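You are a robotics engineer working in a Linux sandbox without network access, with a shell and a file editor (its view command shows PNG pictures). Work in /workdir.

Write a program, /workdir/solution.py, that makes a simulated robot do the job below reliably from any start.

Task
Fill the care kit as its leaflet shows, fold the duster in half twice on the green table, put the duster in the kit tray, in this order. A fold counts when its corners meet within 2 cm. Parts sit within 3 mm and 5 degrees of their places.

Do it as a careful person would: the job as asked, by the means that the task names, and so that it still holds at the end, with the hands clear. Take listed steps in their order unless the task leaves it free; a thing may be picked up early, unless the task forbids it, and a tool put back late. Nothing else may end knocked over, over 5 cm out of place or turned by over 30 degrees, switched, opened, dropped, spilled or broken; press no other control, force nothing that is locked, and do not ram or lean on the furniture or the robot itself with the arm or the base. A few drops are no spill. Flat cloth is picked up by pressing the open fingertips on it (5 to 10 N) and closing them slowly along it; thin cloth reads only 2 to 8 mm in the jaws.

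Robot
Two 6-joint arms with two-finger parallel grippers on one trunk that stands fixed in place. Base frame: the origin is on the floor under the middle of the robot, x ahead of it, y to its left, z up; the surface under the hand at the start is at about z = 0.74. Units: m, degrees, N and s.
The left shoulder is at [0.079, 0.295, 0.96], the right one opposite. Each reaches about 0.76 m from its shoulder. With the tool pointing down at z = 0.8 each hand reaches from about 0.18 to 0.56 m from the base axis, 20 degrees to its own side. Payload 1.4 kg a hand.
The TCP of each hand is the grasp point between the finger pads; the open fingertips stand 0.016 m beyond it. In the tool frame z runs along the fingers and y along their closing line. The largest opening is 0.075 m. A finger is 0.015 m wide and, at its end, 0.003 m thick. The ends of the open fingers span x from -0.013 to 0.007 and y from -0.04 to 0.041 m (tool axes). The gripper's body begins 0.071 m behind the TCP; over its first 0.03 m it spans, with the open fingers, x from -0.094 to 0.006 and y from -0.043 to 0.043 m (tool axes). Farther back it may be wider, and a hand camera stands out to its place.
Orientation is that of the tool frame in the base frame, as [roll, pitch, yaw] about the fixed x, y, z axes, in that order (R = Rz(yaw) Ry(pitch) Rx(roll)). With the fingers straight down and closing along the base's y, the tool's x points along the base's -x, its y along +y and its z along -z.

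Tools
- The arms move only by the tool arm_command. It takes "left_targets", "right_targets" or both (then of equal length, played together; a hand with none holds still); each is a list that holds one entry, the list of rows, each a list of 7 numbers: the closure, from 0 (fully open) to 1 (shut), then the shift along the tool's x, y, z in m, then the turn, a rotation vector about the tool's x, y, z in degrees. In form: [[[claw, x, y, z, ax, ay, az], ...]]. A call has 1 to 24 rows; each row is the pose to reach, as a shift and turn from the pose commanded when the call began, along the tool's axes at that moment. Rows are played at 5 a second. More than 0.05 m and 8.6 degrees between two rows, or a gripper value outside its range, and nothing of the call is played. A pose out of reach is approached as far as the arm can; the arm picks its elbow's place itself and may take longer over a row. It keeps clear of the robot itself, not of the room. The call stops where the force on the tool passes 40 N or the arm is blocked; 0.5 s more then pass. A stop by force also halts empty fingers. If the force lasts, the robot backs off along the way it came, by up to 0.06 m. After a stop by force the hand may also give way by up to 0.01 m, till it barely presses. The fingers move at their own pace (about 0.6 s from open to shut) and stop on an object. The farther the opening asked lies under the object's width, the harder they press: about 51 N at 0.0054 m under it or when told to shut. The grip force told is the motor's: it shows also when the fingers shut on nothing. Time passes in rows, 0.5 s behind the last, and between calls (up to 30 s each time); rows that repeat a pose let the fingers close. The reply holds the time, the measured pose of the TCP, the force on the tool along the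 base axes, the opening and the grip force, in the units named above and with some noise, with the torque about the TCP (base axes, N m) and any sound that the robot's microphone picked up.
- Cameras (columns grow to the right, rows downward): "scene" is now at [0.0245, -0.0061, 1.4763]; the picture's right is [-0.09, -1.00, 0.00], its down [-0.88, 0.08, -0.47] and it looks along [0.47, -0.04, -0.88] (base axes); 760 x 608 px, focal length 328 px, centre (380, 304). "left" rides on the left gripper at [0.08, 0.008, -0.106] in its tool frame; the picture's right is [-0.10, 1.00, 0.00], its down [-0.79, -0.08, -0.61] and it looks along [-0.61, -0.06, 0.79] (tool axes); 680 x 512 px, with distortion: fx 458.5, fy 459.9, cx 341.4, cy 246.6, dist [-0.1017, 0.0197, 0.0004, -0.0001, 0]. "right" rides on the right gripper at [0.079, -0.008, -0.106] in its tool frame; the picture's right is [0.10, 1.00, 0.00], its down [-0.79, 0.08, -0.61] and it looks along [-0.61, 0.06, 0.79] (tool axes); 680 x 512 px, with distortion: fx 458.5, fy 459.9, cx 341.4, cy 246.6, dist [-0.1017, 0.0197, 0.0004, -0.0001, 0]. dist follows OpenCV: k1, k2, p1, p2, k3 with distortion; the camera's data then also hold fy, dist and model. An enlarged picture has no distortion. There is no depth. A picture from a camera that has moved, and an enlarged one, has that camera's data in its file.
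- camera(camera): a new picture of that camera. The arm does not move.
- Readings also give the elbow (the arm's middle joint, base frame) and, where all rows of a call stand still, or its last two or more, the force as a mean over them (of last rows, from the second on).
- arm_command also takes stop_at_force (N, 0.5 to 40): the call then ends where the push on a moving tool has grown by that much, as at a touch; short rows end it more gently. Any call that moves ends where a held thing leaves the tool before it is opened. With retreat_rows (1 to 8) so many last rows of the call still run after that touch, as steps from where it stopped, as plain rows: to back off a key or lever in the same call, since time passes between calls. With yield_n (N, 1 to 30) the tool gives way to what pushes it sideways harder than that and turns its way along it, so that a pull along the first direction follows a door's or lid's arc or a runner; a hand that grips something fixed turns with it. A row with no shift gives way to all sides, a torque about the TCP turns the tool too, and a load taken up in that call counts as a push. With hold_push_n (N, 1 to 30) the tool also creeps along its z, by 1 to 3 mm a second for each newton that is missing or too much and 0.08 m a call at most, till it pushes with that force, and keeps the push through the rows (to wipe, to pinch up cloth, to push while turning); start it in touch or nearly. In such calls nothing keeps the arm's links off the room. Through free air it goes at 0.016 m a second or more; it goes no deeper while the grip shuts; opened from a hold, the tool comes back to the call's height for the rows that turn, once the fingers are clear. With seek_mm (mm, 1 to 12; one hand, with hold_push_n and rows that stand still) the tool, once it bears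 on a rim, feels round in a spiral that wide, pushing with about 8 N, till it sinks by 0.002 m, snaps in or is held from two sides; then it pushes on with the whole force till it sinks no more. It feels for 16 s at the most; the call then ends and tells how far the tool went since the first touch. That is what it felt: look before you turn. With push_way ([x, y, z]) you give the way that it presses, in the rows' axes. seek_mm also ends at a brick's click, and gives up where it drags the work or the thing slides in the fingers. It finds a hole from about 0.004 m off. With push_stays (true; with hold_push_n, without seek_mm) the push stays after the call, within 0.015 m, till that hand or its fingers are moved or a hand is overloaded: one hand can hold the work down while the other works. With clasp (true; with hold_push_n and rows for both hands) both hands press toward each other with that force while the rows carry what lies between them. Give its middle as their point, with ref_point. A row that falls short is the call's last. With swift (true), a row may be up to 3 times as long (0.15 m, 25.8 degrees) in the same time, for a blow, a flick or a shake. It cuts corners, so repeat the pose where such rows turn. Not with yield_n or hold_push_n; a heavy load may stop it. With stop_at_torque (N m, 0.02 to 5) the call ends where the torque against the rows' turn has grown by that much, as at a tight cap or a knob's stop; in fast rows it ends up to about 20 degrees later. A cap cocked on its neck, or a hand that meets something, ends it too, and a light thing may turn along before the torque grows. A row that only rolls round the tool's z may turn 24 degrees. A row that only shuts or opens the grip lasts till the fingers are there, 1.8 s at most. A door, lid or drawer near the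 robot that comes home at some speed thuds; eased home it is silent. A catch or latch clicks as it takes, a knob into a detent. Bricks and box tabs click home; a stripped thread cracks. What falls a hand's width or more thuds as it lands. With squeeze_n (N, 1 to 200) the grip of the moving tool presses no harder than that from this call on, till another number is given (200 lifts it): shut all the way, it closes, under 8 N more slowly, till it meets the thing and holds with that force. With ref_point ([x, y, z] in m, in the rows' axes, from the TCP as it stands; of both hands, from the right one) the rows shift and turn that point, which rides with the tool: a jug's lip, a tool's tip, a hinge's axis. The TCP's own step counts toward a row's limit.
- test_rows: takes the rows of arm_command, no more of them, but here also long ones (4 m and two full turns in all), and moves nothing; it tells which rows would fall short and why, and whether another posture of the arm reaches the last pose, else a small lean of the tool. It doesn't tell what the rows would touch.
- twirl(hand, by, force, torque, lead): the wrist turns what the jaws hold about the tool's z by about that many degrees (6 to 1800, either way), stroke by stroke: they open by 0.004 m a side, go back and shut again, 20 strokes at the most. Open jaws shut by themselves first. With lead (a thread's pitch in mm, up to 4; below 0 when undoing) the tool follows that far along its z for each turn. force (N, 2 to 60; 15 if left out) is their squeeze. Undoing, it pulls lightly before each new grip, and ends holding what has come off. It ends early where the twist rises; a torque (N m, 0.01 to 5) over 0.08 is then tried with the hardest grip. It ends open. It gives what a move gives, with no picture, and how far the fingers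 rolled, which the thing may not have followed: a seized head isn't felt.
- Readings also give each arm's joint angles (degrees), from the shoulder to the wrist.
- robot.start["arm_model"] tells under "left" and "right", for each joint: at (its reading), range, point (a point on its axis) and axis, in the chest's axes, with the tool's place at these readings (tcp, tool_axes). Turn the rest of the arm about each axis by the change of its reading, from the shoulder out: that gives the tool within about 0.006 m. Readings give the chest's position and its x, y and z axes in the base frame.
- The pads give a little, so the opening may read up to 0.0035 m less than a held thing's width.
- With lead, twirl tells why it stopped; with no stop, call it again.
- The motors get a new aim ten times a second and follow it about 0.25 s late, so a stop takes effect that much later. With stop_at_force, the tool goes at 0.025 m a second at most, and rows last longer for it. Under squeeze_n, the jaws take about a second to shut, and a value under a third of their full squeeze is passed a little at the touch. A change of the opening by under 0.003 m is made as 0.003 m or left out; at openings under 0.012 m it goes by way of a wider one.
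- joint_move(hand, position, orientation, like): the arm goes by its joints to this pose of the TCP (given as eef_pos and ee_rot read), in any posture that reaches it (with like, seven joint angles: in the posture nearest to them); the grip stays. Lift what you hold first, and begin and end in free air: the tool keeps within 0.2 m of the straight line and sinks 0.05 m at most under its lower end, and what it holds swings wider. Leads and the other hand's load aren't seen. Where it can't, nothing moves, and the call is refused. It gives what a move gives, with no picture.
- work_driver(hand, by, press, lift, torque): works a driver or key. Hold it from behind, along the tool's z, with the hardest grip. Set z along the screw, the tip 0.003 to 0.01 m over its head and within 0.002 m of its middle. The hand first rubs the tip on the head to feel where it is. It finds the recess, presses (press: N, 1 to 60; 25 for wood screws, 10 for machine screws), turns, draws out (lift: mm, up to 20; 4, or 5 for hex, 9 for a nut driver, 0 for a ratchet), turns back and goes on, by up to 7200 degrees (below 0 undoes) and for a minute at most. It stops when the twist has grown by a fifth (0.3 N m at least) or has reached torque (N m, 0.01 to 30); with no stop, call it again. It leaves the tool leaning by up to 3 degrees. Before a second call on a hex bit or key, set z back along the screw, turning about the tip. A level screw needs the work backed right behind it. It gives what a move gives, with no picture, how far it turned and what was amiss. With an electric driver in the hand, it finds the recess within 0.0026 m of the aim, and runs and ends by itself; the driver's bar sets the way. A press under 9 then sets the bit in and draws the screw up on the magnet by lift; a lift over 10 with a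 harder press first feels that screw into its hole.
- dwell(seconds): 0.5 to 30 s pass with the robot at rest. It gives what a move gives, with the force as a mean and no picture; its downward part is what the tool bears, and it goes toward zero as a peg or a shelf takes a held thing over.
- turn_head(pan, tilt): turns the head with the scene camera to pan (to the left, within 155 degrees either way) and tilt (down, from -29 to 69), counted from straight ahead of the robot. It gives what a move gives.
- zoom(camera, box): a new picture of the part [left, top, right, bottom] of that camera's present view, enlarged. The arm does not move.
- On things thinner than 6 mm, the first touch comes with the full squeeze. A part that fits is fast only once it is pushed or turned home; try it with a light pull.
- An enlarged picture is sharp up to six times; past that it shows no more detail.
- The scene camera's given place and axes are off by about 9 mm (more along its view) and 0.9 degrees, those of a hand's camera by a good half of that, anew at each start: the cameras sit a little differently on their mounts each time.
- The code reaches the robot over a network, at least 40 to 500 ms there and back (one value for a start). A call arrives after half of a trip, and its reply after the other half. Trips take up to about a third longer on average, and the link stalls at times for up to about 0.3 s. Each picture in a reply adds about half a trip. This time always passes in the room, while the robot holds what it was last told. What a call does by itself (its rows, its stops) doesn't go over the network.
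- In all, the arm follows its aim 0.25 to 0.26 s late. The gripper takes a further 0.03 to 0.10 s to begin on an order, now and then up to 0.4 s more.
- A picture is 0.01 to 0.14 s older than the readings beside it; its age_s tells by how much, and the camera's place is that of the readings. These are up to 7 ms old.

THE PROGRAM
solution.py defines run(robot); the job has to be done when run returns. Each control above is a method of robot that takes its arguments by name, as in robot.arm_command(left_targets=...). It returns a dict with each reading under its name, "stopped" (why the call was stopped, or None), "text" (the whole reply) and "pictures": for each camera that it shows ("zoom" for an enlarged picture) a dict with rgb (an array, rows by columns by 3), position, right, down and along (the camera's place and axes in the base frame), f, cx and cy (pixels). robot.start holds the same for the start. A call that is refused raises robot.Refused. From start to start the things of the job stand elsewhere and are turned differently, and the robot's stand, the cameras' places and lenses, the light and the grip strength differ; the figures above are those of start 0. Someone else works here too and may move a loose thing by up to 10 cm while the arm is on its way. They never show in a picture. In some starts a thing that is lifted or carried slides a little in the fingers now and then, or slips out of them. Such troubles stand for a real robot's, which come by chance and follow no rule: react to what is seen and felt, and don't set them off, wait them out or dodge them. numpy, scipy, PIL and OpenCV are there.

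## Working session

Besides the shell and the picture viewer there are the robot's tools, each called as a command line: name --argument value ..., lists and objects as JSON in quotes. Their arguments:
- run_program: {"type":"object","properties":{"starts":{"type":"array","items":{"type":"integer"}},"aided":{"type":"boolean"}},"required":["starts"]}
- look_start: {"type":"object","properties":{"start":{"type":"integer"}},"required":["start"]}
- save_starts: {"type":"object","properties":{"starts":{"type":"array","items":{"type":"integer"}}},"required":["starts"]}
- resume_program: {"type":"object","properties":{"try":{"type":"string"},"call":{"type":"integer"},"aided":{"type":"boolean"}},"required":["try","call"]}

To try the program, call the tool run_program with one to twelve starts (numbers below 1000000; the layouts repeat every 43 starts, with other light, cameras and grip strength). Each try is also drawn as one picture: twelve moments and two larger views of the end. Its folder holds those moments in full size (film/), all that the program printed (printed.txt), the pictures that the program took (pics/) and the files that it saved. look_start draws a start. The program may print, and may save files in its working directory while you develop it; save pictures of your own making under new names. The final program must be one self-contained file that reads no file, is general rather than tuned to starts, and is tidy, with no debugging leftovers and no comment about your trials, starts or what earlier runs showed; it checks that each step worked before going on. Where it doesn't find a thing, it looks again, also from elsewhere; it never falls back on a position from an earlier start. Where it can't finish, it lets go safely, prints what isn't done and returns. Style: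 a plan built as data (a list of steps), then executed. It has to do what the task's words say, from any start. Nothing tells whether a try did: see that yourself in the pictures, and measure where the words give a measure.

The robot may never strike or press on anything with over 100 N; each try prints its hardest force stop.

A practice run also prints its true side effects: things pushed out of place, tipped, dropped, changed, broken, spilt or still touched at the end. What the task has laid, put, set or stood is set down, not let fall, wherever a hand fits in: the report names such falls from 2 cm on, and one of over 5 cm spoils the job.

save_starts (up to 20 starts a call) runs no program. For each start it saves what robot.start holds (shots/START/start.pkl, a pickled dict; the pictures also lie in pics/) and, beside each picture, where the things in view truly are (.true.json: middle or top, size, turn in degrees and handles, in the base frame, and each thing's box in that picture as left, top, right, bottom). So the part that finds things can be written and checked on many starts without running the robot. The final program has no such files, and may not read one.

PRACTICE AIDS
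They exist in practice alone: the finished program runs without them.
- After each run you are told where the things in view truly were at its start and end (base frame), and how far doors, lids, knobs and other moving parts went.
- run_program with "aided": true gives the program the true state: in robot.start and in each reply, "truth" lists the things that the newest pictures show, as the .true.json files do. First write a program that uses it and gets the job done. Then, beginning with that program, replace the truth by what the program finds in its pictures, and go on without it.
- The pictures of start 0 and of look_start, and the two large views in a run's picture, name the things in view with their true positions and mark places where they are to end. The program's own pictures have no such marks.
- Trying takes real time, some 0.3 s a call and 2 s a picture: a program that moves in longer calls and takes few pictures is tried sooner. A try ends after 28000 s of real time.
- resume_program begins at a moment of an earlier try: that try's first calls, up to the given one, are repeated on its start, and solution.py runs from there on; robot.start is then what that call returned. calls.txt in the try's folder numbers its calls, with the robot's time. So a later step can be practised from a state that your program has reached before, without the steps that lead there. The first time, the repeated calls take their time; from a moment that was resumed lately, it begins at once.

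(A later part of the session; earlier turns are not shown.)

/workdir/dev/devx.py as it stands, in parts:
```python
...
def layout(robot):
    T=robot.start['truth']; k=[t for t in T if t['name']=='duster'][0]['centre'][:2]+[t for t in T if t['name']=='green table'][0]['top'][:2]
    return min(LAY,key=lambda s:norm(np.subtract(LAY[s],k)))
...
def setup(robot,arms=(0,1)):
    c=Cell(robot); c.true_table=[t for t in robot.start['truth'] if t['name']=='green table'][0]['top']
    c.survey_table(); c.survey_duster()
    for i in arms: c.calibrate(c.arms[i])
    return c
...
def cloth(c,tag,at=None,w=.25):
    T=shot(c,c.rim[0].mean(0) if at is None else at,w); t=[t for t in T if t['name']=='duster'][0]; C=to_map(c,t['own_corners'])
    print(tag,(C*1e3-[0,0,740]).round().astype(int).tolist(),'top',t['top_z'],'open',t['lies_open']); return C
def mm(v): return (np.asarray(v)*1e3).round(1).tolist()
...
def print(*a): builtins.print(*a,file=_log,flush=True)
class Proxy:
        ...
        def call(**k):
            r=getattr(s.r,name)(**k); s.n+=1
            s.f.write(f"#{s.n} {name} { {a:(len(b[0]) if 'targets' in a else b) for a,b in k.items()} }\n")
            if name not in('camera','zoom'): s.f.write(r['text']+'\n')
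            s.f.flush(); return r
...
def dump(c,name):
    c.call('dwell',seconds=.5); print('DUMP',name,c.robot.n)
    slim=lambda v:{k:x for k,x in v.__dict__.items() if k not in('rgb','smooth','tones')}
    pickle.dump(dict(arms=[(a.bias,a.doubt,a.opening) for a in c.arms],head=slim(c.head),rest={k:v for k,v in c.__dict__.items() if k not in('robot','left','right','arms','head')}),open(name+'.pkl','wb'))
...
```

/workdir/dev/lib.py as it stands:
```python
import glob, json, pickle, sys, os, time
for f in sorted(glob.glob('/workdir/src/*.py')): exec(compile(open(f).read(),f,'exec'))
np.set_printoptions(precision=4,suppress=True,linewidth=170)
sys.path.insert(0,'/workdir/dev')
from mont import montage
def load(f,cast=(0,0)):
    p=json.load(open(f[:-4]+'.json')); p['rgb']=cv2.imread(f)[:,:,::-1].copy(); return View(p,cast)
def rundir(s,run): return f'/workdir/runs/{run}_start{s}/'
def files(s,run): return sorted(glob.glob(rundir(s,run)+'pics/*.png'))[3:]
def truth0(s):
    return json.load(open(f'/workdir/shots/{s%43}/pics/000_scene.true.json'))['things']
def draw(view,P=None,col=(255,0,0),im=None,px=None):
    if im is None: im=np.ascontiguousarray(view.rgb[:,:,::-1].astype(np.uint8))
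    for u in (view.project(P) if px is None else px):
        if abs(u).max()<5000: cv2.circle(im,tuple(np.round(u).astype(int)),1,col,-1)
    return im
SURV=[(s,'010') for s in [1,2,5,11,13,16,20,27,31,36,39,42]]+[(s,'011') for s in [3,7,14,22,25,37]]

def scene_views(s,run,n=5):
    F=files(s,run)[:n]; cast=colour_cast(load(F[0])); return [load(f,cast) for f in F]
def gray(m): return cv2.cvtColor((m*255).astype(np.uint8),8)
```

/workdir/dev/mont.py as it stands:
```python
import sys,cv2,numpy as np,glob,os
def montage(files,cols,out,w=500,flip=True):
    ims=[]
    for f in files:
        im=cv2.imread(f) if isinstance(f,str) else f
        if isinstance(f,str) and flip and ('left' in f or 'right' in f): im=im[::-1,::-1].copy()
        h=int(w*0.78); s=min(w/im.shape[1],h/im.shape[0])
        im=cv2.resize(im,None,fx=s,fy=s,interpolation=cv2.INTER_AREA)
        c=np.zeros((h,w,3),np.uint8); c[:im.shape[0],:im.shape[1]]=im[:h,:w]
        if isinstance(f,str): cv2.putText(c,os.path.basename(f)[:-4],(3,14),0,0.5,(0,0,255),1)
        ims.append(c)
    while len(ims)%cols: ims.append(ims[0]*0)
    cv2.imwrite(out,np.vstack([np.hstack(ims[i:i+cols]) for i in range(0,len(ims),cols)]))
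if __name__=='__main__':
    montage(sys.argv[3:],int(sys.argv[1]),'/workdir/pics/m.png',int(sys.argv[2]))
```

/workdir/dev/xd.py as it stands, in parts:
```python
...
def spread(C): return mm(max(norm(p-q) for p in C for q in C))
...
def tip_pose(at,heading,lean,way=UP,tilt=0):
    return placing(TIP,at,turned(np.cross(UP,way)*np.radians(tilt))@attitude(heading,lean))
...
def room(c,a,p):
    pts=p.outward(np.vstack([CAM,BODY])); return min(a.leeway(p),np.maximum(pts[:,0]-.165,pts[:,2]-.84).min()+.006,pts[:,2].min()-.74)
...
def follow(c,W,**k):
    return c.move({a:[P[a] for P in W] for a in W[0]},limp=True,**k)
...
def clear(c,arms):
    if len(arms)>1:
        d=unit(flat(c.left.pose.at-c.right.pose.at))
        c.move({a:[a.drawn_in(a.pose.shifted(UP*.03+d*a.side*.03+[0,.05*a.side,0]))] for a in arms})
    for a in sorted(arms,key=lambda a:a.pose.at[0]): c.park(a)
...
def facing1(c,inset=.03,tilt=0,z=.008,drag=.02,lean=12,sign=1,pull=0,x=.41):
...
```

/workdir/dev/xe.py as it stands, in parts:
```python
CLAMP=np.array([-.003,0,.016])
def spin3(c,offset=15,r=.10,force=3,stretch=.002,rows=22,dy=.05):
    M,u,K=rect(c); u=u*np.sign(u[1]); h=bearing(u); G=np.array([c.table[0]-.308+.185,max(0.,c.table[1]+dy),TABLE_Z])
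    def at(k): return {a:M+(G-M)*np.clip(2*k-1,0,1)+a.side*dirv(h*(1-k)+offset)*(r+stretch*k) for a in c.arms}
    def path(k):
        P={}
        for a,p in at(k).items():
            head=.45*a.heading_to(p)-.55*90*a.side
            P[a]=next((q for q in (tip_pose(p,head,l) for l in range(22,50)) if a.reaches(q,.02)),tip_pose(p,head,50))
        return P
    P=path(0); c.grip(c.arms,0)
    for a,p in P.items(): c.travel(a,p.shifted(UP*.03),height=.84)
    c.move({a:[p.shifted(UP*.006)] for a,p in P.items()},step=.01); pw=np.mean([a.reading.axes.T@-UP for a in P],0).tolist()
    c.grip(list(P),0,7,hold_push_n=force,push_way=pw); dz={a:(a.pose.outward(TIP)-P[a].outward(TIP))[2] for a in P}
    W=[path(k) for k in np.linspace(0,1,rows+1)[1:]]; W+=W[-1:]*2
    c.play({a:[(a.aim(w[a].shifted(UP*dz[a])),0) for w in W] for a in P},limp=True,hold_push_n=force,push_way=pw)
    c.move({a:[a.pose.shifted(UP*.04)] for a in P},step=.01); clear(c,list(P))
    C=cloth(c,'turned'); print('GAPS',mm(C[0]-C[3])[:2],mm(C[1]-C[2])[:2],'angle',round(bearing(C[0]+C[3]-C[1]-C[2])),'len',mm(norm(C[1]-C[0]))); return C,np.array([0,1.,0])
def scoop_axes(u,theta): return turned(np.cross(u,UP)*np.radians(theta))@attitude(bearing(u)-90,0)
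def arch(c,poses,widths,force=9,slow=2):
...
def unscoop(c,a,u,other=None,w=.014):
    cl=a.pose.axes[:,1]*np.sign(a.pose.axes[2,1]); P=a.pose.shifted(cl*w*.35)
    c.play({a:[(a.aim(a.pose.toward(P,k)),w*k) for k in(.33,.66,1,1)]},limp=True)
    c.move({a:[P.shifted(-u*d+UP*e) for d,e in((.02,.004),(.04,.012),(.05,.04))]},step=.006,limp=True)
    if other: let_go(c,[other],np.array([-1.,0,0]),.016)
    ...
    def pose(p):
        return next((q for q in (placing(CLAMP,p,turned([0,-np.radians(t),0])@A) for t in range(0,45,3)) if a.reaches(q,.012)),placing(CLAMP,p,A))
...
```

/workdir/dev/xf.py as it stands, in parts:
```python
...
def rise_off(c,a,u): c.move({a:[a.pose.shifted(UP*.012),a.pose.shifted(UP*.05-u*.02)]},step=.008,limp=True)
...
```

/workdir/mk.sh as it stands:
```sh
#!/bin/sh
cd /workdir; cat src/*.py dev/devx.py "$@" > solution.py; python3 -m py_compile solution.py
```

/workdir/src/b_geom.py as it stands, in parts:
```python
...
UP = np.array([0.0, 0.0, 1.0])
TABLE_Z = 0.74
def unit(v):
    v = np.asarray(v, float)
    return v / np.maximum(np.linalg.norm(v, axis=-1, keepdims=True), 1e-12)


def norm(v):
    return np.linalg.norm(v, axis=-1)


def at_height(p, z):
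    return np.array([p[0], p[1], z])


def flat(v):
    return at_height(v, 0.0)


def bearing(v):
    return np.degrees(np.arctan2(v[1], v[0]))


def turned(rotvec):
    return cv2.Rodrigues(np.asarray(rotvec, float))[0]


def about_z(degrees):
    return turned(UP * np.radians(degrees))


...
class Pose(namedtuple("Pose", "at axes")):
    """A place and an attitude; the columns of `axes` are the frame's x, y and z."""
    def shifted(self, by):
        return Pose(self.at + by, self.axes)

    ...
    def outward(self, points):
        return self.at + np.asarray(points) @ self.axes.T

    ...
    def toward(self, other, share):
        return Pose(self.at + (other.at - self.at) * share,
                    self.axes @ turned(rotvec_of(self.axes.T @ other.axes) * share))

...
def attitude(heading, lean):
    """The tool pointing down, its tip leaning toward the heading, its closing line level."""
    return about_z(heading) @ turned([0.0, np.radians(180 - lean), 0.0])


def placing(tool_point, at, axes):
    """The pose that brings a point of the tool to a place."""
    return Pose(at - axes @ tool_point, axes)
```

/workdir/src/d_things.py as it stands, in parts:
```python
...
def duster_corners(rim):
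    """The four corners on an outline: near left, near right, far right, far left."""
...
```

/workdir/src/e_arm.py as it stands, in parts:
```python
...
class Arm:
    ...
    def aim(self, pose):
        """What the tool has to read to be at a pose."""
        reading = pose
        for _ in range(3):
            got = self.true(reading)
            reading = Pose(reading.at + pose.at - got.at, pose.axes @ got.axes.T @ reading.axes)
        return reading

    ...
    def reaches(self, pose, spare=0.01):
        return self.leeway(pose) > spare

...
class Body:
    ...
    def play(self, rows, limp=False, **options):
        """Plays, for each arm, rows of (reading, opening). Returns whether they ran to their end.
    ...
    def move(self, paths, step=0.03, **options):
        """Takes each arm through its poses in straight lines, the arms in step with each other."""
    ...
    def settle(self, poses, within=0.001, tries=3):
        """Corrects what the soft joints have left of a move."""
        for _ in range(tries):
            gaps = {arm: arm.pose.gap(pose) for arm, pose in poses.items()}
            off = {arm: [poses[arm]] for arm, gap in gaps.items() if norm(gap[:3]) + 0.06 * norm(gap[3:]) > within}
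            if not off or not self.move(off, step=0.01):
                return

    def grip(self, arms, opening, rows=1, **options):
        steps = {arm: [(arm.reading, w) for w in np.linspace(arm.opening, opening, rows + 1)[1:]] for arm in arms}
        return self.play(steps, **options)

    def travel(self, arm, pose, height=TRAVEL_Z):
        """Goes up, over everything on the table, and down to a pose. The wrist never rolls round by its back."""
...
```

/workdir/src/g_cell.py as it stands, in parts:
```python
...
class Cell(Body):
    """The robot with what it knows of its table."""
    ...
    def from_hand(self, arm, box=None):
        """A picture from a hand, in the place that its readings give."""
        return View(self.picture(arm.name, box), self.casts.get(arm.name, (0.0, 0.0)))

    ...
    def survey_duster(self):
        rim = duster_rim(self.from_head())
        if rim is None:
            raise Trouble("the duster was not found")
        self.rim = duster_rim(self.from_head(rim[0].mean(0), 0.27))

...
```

```bash
cd /workdir; cat > dev/xg.py <<'E'
def hang_axes(a,u,lean,turn=0): return attitude(bearing(u)-(0 if a.side<0 else 180)+turn*a.side,lean)
def s_track(X,Lh=.303,over=.0):
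    """(x,z,share of the hanging attitude)"""
    up=[(.0,.03,0),(.02,.08,.45),(.04,.15,1),(.03,.24,1),(0,Lh+.015,1)]
    down=[(.03,Lh-.008,1),(.11,Lh-.10,1),(.185+over,Lh-.198,1),(.13,.095,.8),(.09,.075,.55),(.05,.045,.3),(.03,.025,.1),(.02,.016,0)]
    return up,down
def scoop_in(c,a,E,u,theta,w,reach,slide=np.zeros(3),rise=.004,floor=TABLE_Z,peek=True,ride=.002):
    c.grip([a],w); th=np.radians(theta)
    P=placing(CLAMP,at_height(E+u*(reach+w/2*np.cos(th)),floor+(w/2+.0035)*np.sin(th)),scoop_axes(u*-a.side,theta*-a.side)); out=P.shifted(-u*(reach+.012))
    if norm(a.pose.at-P.at)>.12: c.travel(a,out.shifted(UP*.035),height=.84)
    c.move({a:[out.shifted(UP*.035),out.shifted(UP*.003)]},step=.02); c.settle({a:out},tries=2)
    c.move({a:[P,P]},step=.006); print(' in',mm(a.pose.at-P.at),c.stopped); peek and c.from_hand(a,(130,60,550,376))
    if norm(slide)>0: P=P.shifted(slide+UP*ride); c.move({a:[P,P]},step=.005); print(' slid',mm(a.pose.at-P.at)); peek and c.from_hand(a,(130,60,550,376))
    Q=P.shifted(UP*rise); c.play({a:[(a.aim(P.toward(Q,min(1,2*k))),w*(1-k)) for k in np.linspace(0,1,8)[1:]]+[(a.aim(Q),0)]*2},limp=True); print(' scooped',a.width,mm(a.pose.at-Q.at)); return a.pose
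def fold5(c,theta=52,stroke=.022,force=12,reach=.02,w=.03,rl=.012,slide=.022,ie=.047,il=.025,pull=.008,lean=72,turn=0,over=0.,ride=.002,ia=.022):
    C=cloth(c,'turned'); R,Lf=c.right,c.left; c.survey_duster(); K=duster_corners(c.rim); K=K[np.argsort(K[:,0])]; near=K[:2][np.argsort(K[:2,1])]; n=unit(flat(K[2:].mean(0)-near.mean(0))); u=np.cross(UP,n); h=bearing(u)
    O,Cl=(at_height(p,TABLE_Z) for p in near); print(' corner err',mm(O-C[2])[:2])
    got=arch(c,{R:tip_pose(O+n*ie+u*ia,h,16)},{R:(.075,.075-stroke)},force); rise_off(c,R,u)
    D=cloth(c,'arched',O+u*.06,.12); print(' gath',mm([(D[i]-C[i])@n for i in(1,2)]))
    P=scoop_in(c,R,got[R]-u*ia,u,theta,w,reach,-n*slide,ride=ride)
    PL=scoop_in(c,Lf,Cl+n*il,-u,theta,.04,rl)
    D=cloth(c,'scooped',O+u*.07,.12)
    tips={R:P.outward(CLAMP),Lf:PL.outward(CLAMP)}; half=norm(flat(tips[R]-tips[Lf]))/2; M=at_height((tips[R]+tips[Lf])/2,TABLE_Z); print(' half',mm(half),'flap',mm(D[1]-tips[R]),mm(D[2]-tips[R]))
    X=max(M[0]-.01,.33); Y=np.array([0,1.,0])
    def poses(x,z,s,u=Y,y=M[1],m=None):
        m=np.array([X+x,y,TABLE_Z+z]) if m is None else m
        return {a:placing(CLAMP,m+u*a.side*(half+pull),Pose(m,scoop_axes(u,theta*-a.side)).toward(Pose(m,hang_axes(a,u,lean,turn)),s).axes) for a in c.arms}
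    up,down=s_track(X,over=over); W=[poses(*t) for t in up]; W[0]=poses(0,0,0,u,m=M+UP*.03); V=[poses(*t) for t in down]
    print(' plan',[[round(room(c,a,p)*1e3) for a,p in Q.items()] for Q in W+V])
    follow(c,W,step=.025); c.call('dwell',seconds=.5); cloth(c,'f2 up',M+UP*.2,.22); print(' w',R.width,Lf.width)
    follow(c,V[:3],step=.015); D=cloth(c,'f2 half',M+[.1,0,.05],.18)
    flap=tips[R]-C[2]; goal=(D[0]+D[3])/2; back=np.array([.0,0,0])
    follow(c,V[3:6],step=.012); D=cloth(c,'f2 near',M+[.08,0,.02],.14)
    miss=flat((D[0]+D[3])/2-(V[-1][R].outward(CLAMP)+(D[1]+D[2])/2-R.pose.outward(CLAMP))); print(' miss',mm(miss)); miss=np.clip(miss,-.04,.04)
    follow(c,[{a:p.shifted(miss) for a,p in Q.items()} for Q in V[6:]],step=.008); C=cloth(c,'f2 laid',M+[.08,0,.0],.14); print(' laid SPREAD',spread(C),mm((C-C.mean(0))[:,:2]))
    unscoop(c,R,Y); unscoop(c,Lf,-Y)
    clear(c,c.arms); C=cloth(c,'fold2',M+[.08,0,.0],.14); print('SPREAD',spread(C),mm((C-C.mean(0))[:,:2])); return C
E
cat > dev/t31.py <<'E'
exec(open('/workdir/dev/lib.py').read())
for f in 'defg': exec(open(f'/workdir/dev/x{f}.py').read())
class R: start=pickle.load(open('shots/0/start.pkl','rb'))
c=Cell(R); Y=np.array([0,1.,0])
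for a in c.arms: a.aim=lambda p:p
for X,y in ((.30,.08),(.33,.0),(.33,.08),(.33,.18),(.36,.0),(.36,.18)):
  for lean,turn in((72,0),(60,0),(72,15)):
    up,down=s_track(X); out=[]
    for x,z,s in up+down:
        m=np.array([X+x,y,.74+z]); out.append(min(round(1e3*room(c,a,placing(CLAMP,m+Y*a.side*.06,Pose(m,scoop_axes(Y,52*-a.side)).toward(Pose(m,hang_axes(a,Y,lean,turn)),s).axes))) for a in c.arms))
    print(X,y,lean,turn,out)
print(scoop_axes(Y,52).round(2),scoop_axes(Y,-52).round(2),hang_axes(c.right,Y,72,15).round(2),hang_axes(c.left,Y,72,15).round(2),sep='\n')
E
python3 dev/t31.py
```

```text
0.3 0.08 72 0 [30, 48, 55, 55, 20, 32, 55, 34, 30, 33, 39, 23, 18]
0.3 0.08 60 0 [30, 54, 74, 60, 25, 35, 68, 65, 56, 51, 45, 25, 18]
0.3 0.08 72 15 [30, 31, 59, 97, 99, 115, 128, 34, 34, 39, 43, 25, 18]
0.33 0.0 72 0 [32, 51, 79, 137, 111, 116, 124, 34, 30, 33, 39, 23, 18]
0.33 0.0 60 0 [32, 66, 110, 106, 76, 81, 103, 65, 56, 51, 45, 25, 18]
0.33 0.0 72 15 [32, 57, 78, 113, 149, 134, 132, 34, 34, 39, 43, 25, 18]
0.33 0.08 72 0 [32, 51, 55, 55, 21, 31, 55, 34, 30, 33, 39, 23, 18]
0.33 0.08 60 0 [32, 66, 73, 58, 25, 33, 62, 65, 56, 51, 45, 25, 18]
0.33 0.08 72 15 [32, 57, 79, 126, 104, 118, 132, 34, 34, 39, 43, 25, 18]
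0.33 0.18 72 0 [32, 51, -37, -39, -66, -55, -25, -15, 30, 33, 39, 23, 18]
0.33 0.18 60 0 [32, 66, 3, -5, -41, -30, 5, 18, 46, 51, 45, 25, 18]
0.33 0.18 72 15 [32, 57, 27, 23, -20, 2, 51, 34, 34, 39, 43, 25, 18]
0.36 0.0 72 0 [32, 51, 79, 132, 106, 110, 120, 34, 30, 33, 39, 23, 18]
0.36 0.0 60 0 [32, 66, 110, 100, 71, 75, 94, 58, 56, 51, 45, 25, 18]
0.36 0.0 72 15 [32, 57, 79, 137, 153, 157, 132, 34, 34, 39, 43, 25, 18]
0.36 0.18 72 0 [32, 51, -32, -33, -65, -56, -32, -50, 23, 33, 39, 23, 18]
0.36 0.18 60 0 [32, 66, 7, -6, -41, -31, -2, 5, 37, 51, 45, 25, 18]
0.36 0.18 72 15 [32, 57, 39, 35, -8, 11, 59, 34, 34, 39, 43, 25, 18]
[[-1.    0.    0.  ]
 [ 0.    0.62  0.79]
 [-0.    0.79 -0.62]]
[[-1.    0.    0.  ]
 [-0.    0.62 -0.79]
 [-0.   -0.79 -0.62]]
[[-0.08 -0.97  0.25]
 [-0.3   0.26  0.92]
 [-0.95  0.   -0.31]]
[[-0.08  0.97  0.25]
 [ 0.3   0.26 -0.92]
 [-0.95  0.   -0.31]]
```

```bash
cd /workdir; sed -i 's/def spin3(c,offset=15,r=.10,force=3,stretch=.002,rows=22,dy=.05):/def spin3(c,offset=15,r=.10,force=3,stretch=.002,rows=22,dy=.05,gx=.185):/; s/G=np.array(\[c.table\[0\]-.308+.185,max(0.,c.table\[1\]+dy),TABLE_Z\])/G=np.array([c.table[0]-.308+gx,max(0.,c.table[1]+dy),TABLE_Z])/' dev/xe.py
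cat > dev/xg.py <<'E'
Y=np.array([0,1.,0]); XX=np.array([1.,0,0])
def edge_axes(d,theta,cam):
    """tool pointing along the level direction d, theta from the vertical, jaws over each other, camera toward cam."""
    z=d*np.sin(np.radians(theta))-UP*np.cos(np.radians(theta)); x=np.cross(UP,d); x=x*np.sign(x@cam); return np.stack([x,np.cross(z,x),z],1)
def s_track(Lh=.303,over=.0):
    up=[(.0,.03,0),(.02,.08,.45),(.04,.15,1),(.03,.24,1),(0,Lh+.015,1)]
    down=[(.03,Lh-.008,1),(.11,Lh-.10,1),(.185+over,Lh-.198,.9),(.13,.095,.7),(.09,.075,.5),(.05,.045,.3),(.03,.025,.1),(.02,.016,0)]
    return up,down
def scoop_in(c,a,E,u,A,theta,w,reach,slide=np.zeros(3),rise=.004,floor=TABLE_Z,peek=True,ride=.002):
    c.grip([a],w); th=np.radians(theta); d=unit(flat(A[:,2]))
    P=placing(CLAMP,at_height(E+u*reach+d*w/2*np.cos(th),floor+(w/2+.0035)*np.sin(th)),A); out=P.shifted(-u*(reach+.012))
    if norm(a.pose.at-P.at)>.12: c.travel(a,out.shifted(UP*.035),height=.84)
    c.move({a:[out.shifted(UP*.045),out.shifted(UP*.003)]},step=.02); c.settle({a:out},tries=2)
    c.move({a:[P,P]},step=.006); print(' in',mm(a.pose.at-P.at),c.stopped); peek and c.from_hand(a,(130,60,550,376))
    if norm(slide)>0: P=P.shifted(slide+UP*ride); c.move({a:[P,P]},step=.005); print(' slid',mm(a.pose.at-P.at)); peek and c.from_hand(a,(130,60,550,376))
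    Q=P.shifted(UP*rise); c.play({a:[(a.aim(P.toward(Q,min(1,2*k))),w*(1-k)) for k in np.linspace(0,1,8)[1:]]+[(a.aim(Q),0)]*2},limp=True); print(' scooped',a.width,mm(a.pose.at-Q.at)); return a.pose
def s_poses(c,mode,tau,theta,m,half,share,u=Y):
    P={}; s=-1 if mode=='F' else 1
    for a in c.arms:
        A=edge_axes(about_z(tau*a.side)@(-u*a.side),theta,XX if mode=='D' else -XX)
        H=attitude(-80*a.side,66) if mode=='D' else turned(Y*s*np.radians(80))@A
        opts=[placing(CLAMP,m+u*a.side*half,Pose(m,A).toward(Pose(m,H),k).axes) for k in np.arange(share,-.31,-.05)]
        P[a]=next((p for p in opts if room(c,a,p)>.012),max(opts,key=lambda p:room(c,a,p)))
    return P
def fold5(c,mode='N',tau=0,theta=52,stroke=.022,force=12,reach=.02,w=.03,rl=.012,slide=.022,ie=.047,il=.025,pull=.008,over=0.,ride=.002,ia=.022):
    s=-1 if mode=='F' else 1; held,free=((1,2),(0,3))[::s]
    C=cloth(c,'turned'); R,Lf=c.right,c.left; c.survey_duster(); K=duster_corners(c.rim); K=K[np.argsort(K[:,0]*s)]; near=K[:2][np.argsort(K[:2,1])]; n=unit(flat(K[2:].mean(0)-near.mean(0))); u=np.cross(UP,n)*s; h=bearing(u)
    O,Cl=(at_height(p,TABLE_Z) for p in near); print(' corner err',[mm(O-C[i])[:2] for i in held])
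    at=O+n*ie+u*ia; got=arch(c,{R:next(p for p in (tip_pose(at,h-t,l) for t,l in((0,16),(10,20),(15,26),(20,30),(25,34),(30,38))) if R.reaches(p))},{R:(.075,.075-stroke)},force); rise_off(c,R,u)
    D=cloth(c,'arched',O+u*.06,.12); print(' gath',mm([(D[i]-C[i])@n for i in held]))
    A={a:edge_axes(about_z(tau*a.side)@(-u*a.side),theta,XX if mode=='D' else -XX) for a in c.arms}
    P=scoop_in(c,R,got[R]-u*ia,u,A[R],theta,w,reach,-n*slide,ride=ride)
    PL=scoop_in(c,Lf,Cl+n*il,-u,A[Lf],theta,.04,rl)
    D=cloth(c,'scooped',O+u*.07,.12)
    tips={R:P.outward(CLAMP),Lf:PL.outward(CLAMP)}; half=norm(flat(tips[R]-tips[Lf]))/2; M=at_height((tips[R]+tips[Lf])/2,TABLE_Z); print(' half',mm(half),'flap',[mm(D[i]-tips[R]) for i in held])
    X=.52 if s<0 else .33; poses=lambda x,z,k:s_poses(c,mode,tau,theta,np.array([X+x*s,M[1],TABLE_Z+z]),half+pull,k); mid=np.array([X+.08*s,M[1],TABLE_Z])
    up,down=s_track(over=over); W=[poses(*t) for t in up]; W[0]=s_poses(c,mode,tau,theta,M+UP*.03,half+pull/2,0,u); V=[poses(*t) for t in down]
    print(' plan',[min(round(room(c,a,p)*1e3) for a,p in Q.items()) for Q in W+V])
    follow(c,W,step=.025); c.call('dwell',seconds=.5); cloth(c,'f2 up',mid+UP*.2,.22); print(' w',R.width,Lf.width)
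    follow(c,V[:3],step=.015); D=cloth(c,'f2 half',mid+UP*.05,.18)
    follow(c,V[3:6],step=.012); D=cloth(c,'f2 near',mid,.14)
    miss=flat(D[list(free)].mean(0)-(V[-1][R].outward(CLAMP)+D[list(held)].mean(0)-R.pose.outward(CLAMP))); print(' miss',mm(miss)); miss=np.clip(miss,-.04,.04)
    follow(c,[{a:p.shifted(miss) for a,p in Q.items()} for Q in V[6:]],step=.008); C=cloth(c,'f2 laid',mid,.14); print(' laid SPREAD',spread(C),mm((C-C.mean(0))[:,:2]))
    unscoop(c,R,Y); unscoop(c,Lf,-Y)
    clear(c,c.arms); C=cloth(c,'fold2',mid,.14); print('SPREAD',spread(C),mm((C-C.mean(0))[:,:2])); return C
E
cat > dev/t31.py <<'E'
exec(open('/workdir/dev/lib.py').read())
for f in 'defg': exec(open(f'/workdir/dev/x{f}.py').read())
class R: start=pickle.load(open('shots/0/start.pkl','rb'))
c=Cell(R)
for a in c.arms: a.aim=lambda p:p
for mode,tau in(('F',15),('N',0),('D',30),('D',40)):
  s=-1 if mode=='F' else 1
  for y in (0,.05,.1,.16):
    up,down=s_track(); out=[]; X=.52 if s<0 else .33
    for x,z,k in [(-.02,.015,0)]+up+down:
        P=s_poses(c,mode,tau,52,np.array([X+x*s,y,.74+z]),.06,k); e=[]
        for a,p in P.items():
            A=edge_axes(about_z(tau*a.side)@(-Y*a.side),52,XX if mode=='D' else -XX); e.append(round(np.degrees(np.arcsin(-(p.axes@A.T@XX*s)[2]))))
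        out.append(f"{min(round(1e3*room(c,a,p)) for a,p in P.items())}:{e[0]}/{e[1]}")
    print(mode,tau,y,*out)
E
python3 dev/t31.py
```

```text
F 15 0 17:0/0 32:0/0 39:36/36 13:68/68 22:80/80 65:80/80 51:80/80 26:68/68 16:28/28 19:48/48 25:40/40 31:24/24 21:8/8 18:0/0
F 15 0.05 17:0/0 32:0/0 39:36/36 18:64/68 18:80/80 62:80/80 47:80/80 16:68/72 16:28/28 22:48/48 25:40/40 31:24/24 21:8/8 18:0/0
F 15 0.1 17:0/0 32:0/0 39:36/36 14:64/72 14:80/80 58:80/80 44:80/80 22:68/72 16:28/28 16:52/52 25:40/40 31:24/24 21:8/8 18:0/0
F 15 0.16 17:0/0 32:0/0 39:36/36 16:68/76 27:76/80 53:80/80 37:80/80 21:68/76 16:28/28 18:52/52 25:40/40 31:24/24 21:8/8 18:0/0
N 0 0 17:0/0 32:0/0 28:36/36 17:44/44 17:32/32 19:20/20 20:20/20 13:24/24 19:8/8 20:28/28 17:40/40 15:20/20 14:8/8 18:0/0
N 0 0.05 17:0/0 32:0/0 28:36/36 13:36/52 15:24/40 17:8/32 13:12/32 16:16/28 16:8/8 18:24/28 14:36/40 15:20/20 14:8/8 18:0/0
N 0 0.1 17:0/0 32:0/0 28:36/36 19:28/56 19:12/48 14:-4/44 14:0/40 14:8/28 19:4/4 16:20/24 18:28/40 15:20/20 14:8/8 18:0/0
N 0 0.16 17:0/0 32:0/0 19:32/36 14:20/64 16:0/60 13:-20/60 14:-12/48 15:0/20 19:0/-4 16:12/20 19:20/36 15:20/20 14:8/8 18:0/0
D 30 0 -2:0/0 9:0/0 55:32/32 95:72/72 141:72/72 120:72/72 129:72/72 148:72/72 53:65/65 56:50/50 56:35/35 48:21/21 26:7/7 18:0/0
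D 30 0.05 -29:0/-3 -17:0/0 42:32/32 95:72/72 128:72/72 92:72/72 102:72/72 129:72/72 53:65/65 56:50/50 56:35/35 41:21/21 18:7/7 5:0/0
D 30 0.1 -44:0/-3 -29:0/0 35:32/32 95:72/72 88:72/72 50:72/72 63:72/72 98:72/72 53:65/65 56:50/50 37:35/35 17:21/21 -4:7/7 -14:0/0
D 30 0.16 -61:0/-3 -58:0/0 -12:32/32 39:72/72 33:72/72 6:50/72 12:65/72 52:72/72 50:65/65 24:50/50 0:35/35 -22:21/21 -44:7/7 -56:0/0
D 40 0 -3:-9/-9 10:0/0 51:30/30 95:65/65 141:65/65 120:65/65 129:65/65 148:65/65 55:59/59 60:46/46 60:33/33 50:20/20 27:6/6 18:0/0
D 40 0.05 -30:-9/-9 -22:0/0 35:30/30 95:65/65 128:65/65 92:65/65 102:65/65 129:65/65 55:59/59 60:46/46 60:33/33 43:20/20 9:6/6 -2:0/0
D 40 0.1 -53:-6/-9 -44:0/0 32:30/30 95:65/65 88:65/65 50:65/65 63:65/65 98:65/65 55:59/59 60:46/46 53:33/33 35:20/20 -7:6/6 -21:0/0
D 40 0.16 -60:0/-9 -47:0/0 12:30/30 39:65/65 33:65/65 15:46/65 16:59/65 52:65/65 54:59/59 36:46/46 20:33/33 5:20/20 -11:6/6 -24:0/0
```

```bash
cd /workdir; sed -i 's/X=.52 if s<0 else .33;/X=.535 if s<0 else .33;/' dev/xg.py; cat > dev/x18.py <<'E'
def experiment(robot):
    s=layout(robot); i=[0,8,30,26,20,28].index(s)
    J=[dict(mode='F',tau=15),dict(mode='F',tau=0,stroke=.016),dict(mode='N'),dict(mode='D',tau=35),dict(mode='N',stroke=.016,pull=.014),dict(mode='F',tau=25,stroke=.028,pull=.012)][i]
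    c=setup(robot); facing1(c,tilt=30,sign=-1,inset=.025,lean=16,pull=.004,drag=.04,x=.175); spin3(c,gx=.17 if J['mode']=='F' else .225,dy=.07); dump(c,'spun'); print('VAR',J)
    fold5(c,**J); dump(c,'fold2')
E
./mk.sh dev/xd.py dev/xe.py dev/xf.py dev/xg.py dev/x18.py
```

```text
(no output)
```

run_program --starts '[0,8,30,26,20,28]' --aided true

```text
start 0: the program ran to its end; ended at 256 s after 141 calls; force stops 1, the hardest at 40 N; side effects: none; picture: runs/031_start0/film.png
truly, at the start (base frame, m): polish tin middle [0.356, 0.335, 0.755], turned 120.0 degrees; oil bottle middle [0.445, 0.283, 0.779], turned 68.0 degrees; buffing brush middle [0.637, 0.288, 0.759], turned 42.0 degrees; filler stick middle [0.701, 0.227, 0.765], turned -64.0 degrees; filler stick middle [0.264, 0.264, 0.765], turned -78.0 degrees; duster middle [0.423, 0.032, 0.74], its own corners [[0.253, 0.196, 0.741], [0.262, -0.128, 0.741], [0.585, -0.125, 0.741], [0.576, 0.198, 0.741]], 100% lying open; green table top [0.535, -0.02, 0.74], turned -90.0 degrees; kit tray top [0.389, -0.286, 0.745], turned -90.0 degrees; kit tray middle [0.43, -0.286, 0.753], turned -90.0 degrees
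truly, at the end (base frame, m): polish tin middle [0.356, 0.335, 0.755], turned 120.0 degrees; oil bottle middle [0.445, 0.283, 0.779], turned 68.0 degrees; buffing brush middle [0.637, 0.288, 0.759], turned 42.0 degrees; filler stick middle [0.701, 0.227, 0.765], turned -64.0 degrees; filler stick middle [0.264, 0.264, 0.765], turned -78.0 degrees; duster middle [0.421, 0.057, 0.745], its own corners [[0.51, -0.022, 0.741], [0.481, -0.008, 0.741], [0.468, -0.027, 0.741], [0.499, -0.028, 0.741]], 30% lying open; green table top [0.535, -0.02, 0.74], turned -90.0 degrees; kit tray top [0.389, -0.286, 0.745], turned -90.0 degrees

start 8: the program ran to its end; ended at 270 s after 142 calls; force stops 0; side effects: none; picture: runs/031_start8/film.png
truly, at the start (base frame, m): polish tin middle [0.301, 0.248, 0.755], turned 179.0 degrees; oil bottle middle [0.621, 0.328, 0.779], turned 78.0 degrees; buffing brush middle [0.386, 0.275, 0.759], turned 40.0 degrees; filler stick middle [0.478, 0.333, 0.765], turned -32.0 degrees; filler stick middle [0.456, 0.285, 0.765], turned -167.0 degrees; duster middle [0.434, 0.024, 0.74], its own corners [[0.269, 0.193, 0.741], [0.268, -0.131, 0.741], [0.591, -0.137, 0.741], [0.592, 0.186, 0.741]], 100% lying open; green table top [0.535, -0.02, 0.74], turned -90.0 degrees; kit tray top [0.389, -0.286, 0.745], turned -90.0 degrees; kit tray middle [0.43, -0.286, 0.753], turned -90.0 degrees
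truly, at the end (base frame, m): polish tin middle [0.301, 0.248, 0.755], turned 179.0 degrees; oil bottle middle [0.621, 0.328, 0.779], turned 78.0 degrees; buffing brush middle [0.386, 0.275, 0.759], turned 40.0 degrees; filler stick middle [0.478, 0.333, 0.765], turned -32.0 degrees; filler stick middle [0.456, 0.285, 0.765], turned -167.0 degrees; duster middle [0.475, 0.092, 0.75], its own corners [[0.507, 0.197, 0.741], [0.555, 0.061, 0.741], [0.525, 0.068, 0.741], [0.483, 0.171, 0.744]], 25% lying open; green table top [0.535, -0.02, 0.74], turned -90.0 degrees; kit tray top [0.389, -0.286, 0.745], turned -90.0 degrees

start 30: the program ran to its end; ended at 281 s after 140 calls; force stops 1, the hardest at 43 N; side effects: none; picture: runs/031_start30/film.png
truly, at the start (base frame, m): polish tin middle [0.379, 0.441, 0.755], turned -51.0 degrees; oil bottle middle [0.397, 0.304, 0.779], turned 178.0 degrees; buffing brush middle [0.605, 0.307, 0.759], turned 144.0 degrees; filler stick middle [0.347, 0.27, 0.765], turned -53.0 degrees; filler stick middle [0.492, 0.451, 0.765], turned -105.0 degrees; duster middle [0.452, 0.068, 0.74], its own corners [[0.27, 0.22, 0.741], [0.301, -0.102, 0.741], [0.623, -0.078, 0.741], [0.592, 0.244, 0.741]], 100% lying open; green table top [0.535, 0.03, 0.74], turned -90.0 degrees; kit tray top [0.389, -0.236, 0.745], turned -90.0 degrees; kit tray middle [0.43, -0.236, 0.753], turned -90.0 degrees
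truly, at the end (base frame, m): polish tin middle [0.379, 0.441, 0.755], turned -51.0 degrees; oil bottle middle [0.397, 0.304, 0.779], turned 178.0 degrees; buffing brush middle [0.605, 0.307, 0.759], turned 144.0 degrees; filler stick middle [0.352, 0.237, 0.749], turned 8.0 degrees; filler stick middle [0.492, 0.451, 0.765], turned -105.0 degrees; duster middle [0.415, 0.054, 0.75], its own corners [[0.522, 0.048, 0.741], [0.314, 0.095, 0.741], [0.378, -0.009, 0.764], [0.413, 0.01, 0.741]], 26% lying open; green table top [0.535, 0.03, 0.74], turned -90.0 degrees; kit tray top [0.389, -0.236, 0.745], turned -90.0 degrees

start 26: the program ran to its end; ended at 321 s after 142 calls; force stops 0; side effects: none; picture: runs/031_start26/film.png
truly, at the start (base frame, m): polish tin middle [0.307, 0.231, 0.755], turned -177.0 degrees; oil bottle middle [0.482, 0.204, 0.779], turned -85.0 degrees; buffing brush middle [0.605, 0.262, 0.759], turned 98.0 degrees; filler stick middle [0.368, 0.268, 0.765], turned -46.0 degrees; filler stick middle [0.535, 0.211, 0.765], turned -162.0 degrees; duster middle [0.427, -0.013, 0.74], its own corners [[0.267, 0.161, 0.741], [0.256, -0.162, 0.741], [0.579, -0.18, 0.741], [0.59, 0.143, 0.741]], 100% lying open; green table top [0.535, -0.07, 0.74], turned -90.0 degrees; kit tray top [0.389, -0.336, 0.745], turned -90.0 degrees; kit tray middle [0.43, -0.336, 0.753], turned -90.0 degrees
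truly, at the end (base frame, m): polish tin middle [0.307, 0.231, 0.755], turned -177.0 degrees; oil bottle middle [0.482, 0.204, 0.779], turned -85.0 degrees; buffing brush middle [0.605, 0.262, 0.759], turned 98.0 degrees; filler stick middle [0.368, 0.268, 0.765], turned -46.0 degrees; filler stick middle [0.535, 0.211, 0.765], turned -162.0 degrees; duster middle [0.443, 0.002, 0.742], its own corners [[0.616, -0.071, 0.741], [0.293, -0.08, 0.741], [0.282, -0.064, 0.741], [0.598, -0.075, 0.741]], 53% lying open; green table top [0.535, -0.07, 0.74], turned -90.0 degrees; kit tray top [0.389, -0.336, 0.745], turned -90.0 degrees

start 20: the program ran to its end; ended at 317 s after 140 calls; force stops 0; side effects: none; picture: runs/031_start20/film.png
truly, at the start (base frame, m): polish tin middle [0.699, 0.158, 0.755], turned 107.0 degrees; oil bottle middle [0.356, 0.321, 0.779], turned -22.0 degrees; buffing brush middle [0.277, 0.382, 0.759], turned -9.0 degrees; filler stick middle [0.501, 0.25, 0.765], turned -168.0 degrees; filler stick middle [0.353, 0.246, 0.765], turned -26.0 degrees; duster middle [0.42, 0.011, 0.74], its own corners [[0.242, 0.168, 0.741], [0.265, -0.155, 0.741], [0.587, -0.139, 0.741], [0.565, 0.183, 0.741]], 100% lying open; green table top [0.535, -0.02, 0.74], turned -90.0 degrees; kit tray top [0.389, -0.286, 0.745], turned -90.0 degrees; kit tray middle [0.43, -0.286, 0.753], turned -90.0 degrees
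truly, at the end (base frame, m): polish tin middle [0.699, 0.158, 0.755], turned 107.0 degrees; oil bottle middle [0.356, 0.321, 0.779], turned -22.0 degrees; buffing brush middle [0.277, 0.382, 0.759], turned -9.0 degrees; filler stick middle [0.501, 0.25, 0.765], turned -168.0 degrees; filler stick middle [0.353, 0.246, 0.765], turned -26.0 degrees; duster middle [0.408, -0.01, 0.751], its own corners [[0.494, -0.025, 0.741], [0.311, 0.04, 0.741], [0.397, -0.084, 0.742], [0.358, -0.105, 0.751]], 24% lying open; green table top [0.535, -0.02, 0.74], turned -90.0 degrees; kit tray top [0.389, -0.286, 0.745], turned -90.0 degrees

start 28: the program ran to its end; ended at 259 s after 141 calls; force stops 0; side effects: none; picture: runs/031_start28/film.png
truly, at the start (base frame, m): polish tin middle [0.632, 0.287, 0.755], turned 166.0 degrees; oil bottle middle [0.336, 0.251, 0.779], turned -75.0 degrees; buffing brush middle [0.282, 0.401, 0.759], turned -177.0 degrees; filler stick middle [0.551, 0.331, 0.765], turned 133.0 degrees; filler stick middle [0.334, 0.373, 0.765], turned -18.0 degrees; duster middle [0.435, 0.049, 0.74], its own corners [[0.238, 0.181, 0.741], [0.303, -0.136, 0.741], [0.621, -0.077, 0.741], [0.556, 0.239, 0.741]], 100% lying open; green table top [0.535, -0.02, 0.74], turned -90.0 degrees; kit tray top [0.389, -0.286, 0.745], turned -90.0 degrees; kit tray middle [0.43, -0.286, 0.753], turned -90.0 degrees
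truly, at the end (base frame, m): polish tin middle [0.632, 0.287, 0.755], turned 166.0 degrees; oil bottle middle [0.336, 0.251, 0.779], turned -75.0 degrees; buffing brush middle [0.282, 0.401, 0.759], turned -177.0 degrees; filler stick middle [0.551, 0.331, 0.765], turned 133.0 degrees; filler stick middle [0.334, 0.373, 0.765], turned -18.0 degrees; duster middle [0.411, 0.053, 0.742], its own corners [[0.583, 0.006, 0.741], [0.272, -0.046, 0.741], [0.266, -0.046, 0.741], [0.58, 0.007, 0.744]], 52% lying open; green table top [0.535, -0.02, 0.74], turned -90.0 degrees; kit tray top [0.389, -0.286, 0.745], turned -90.0 degrees
```

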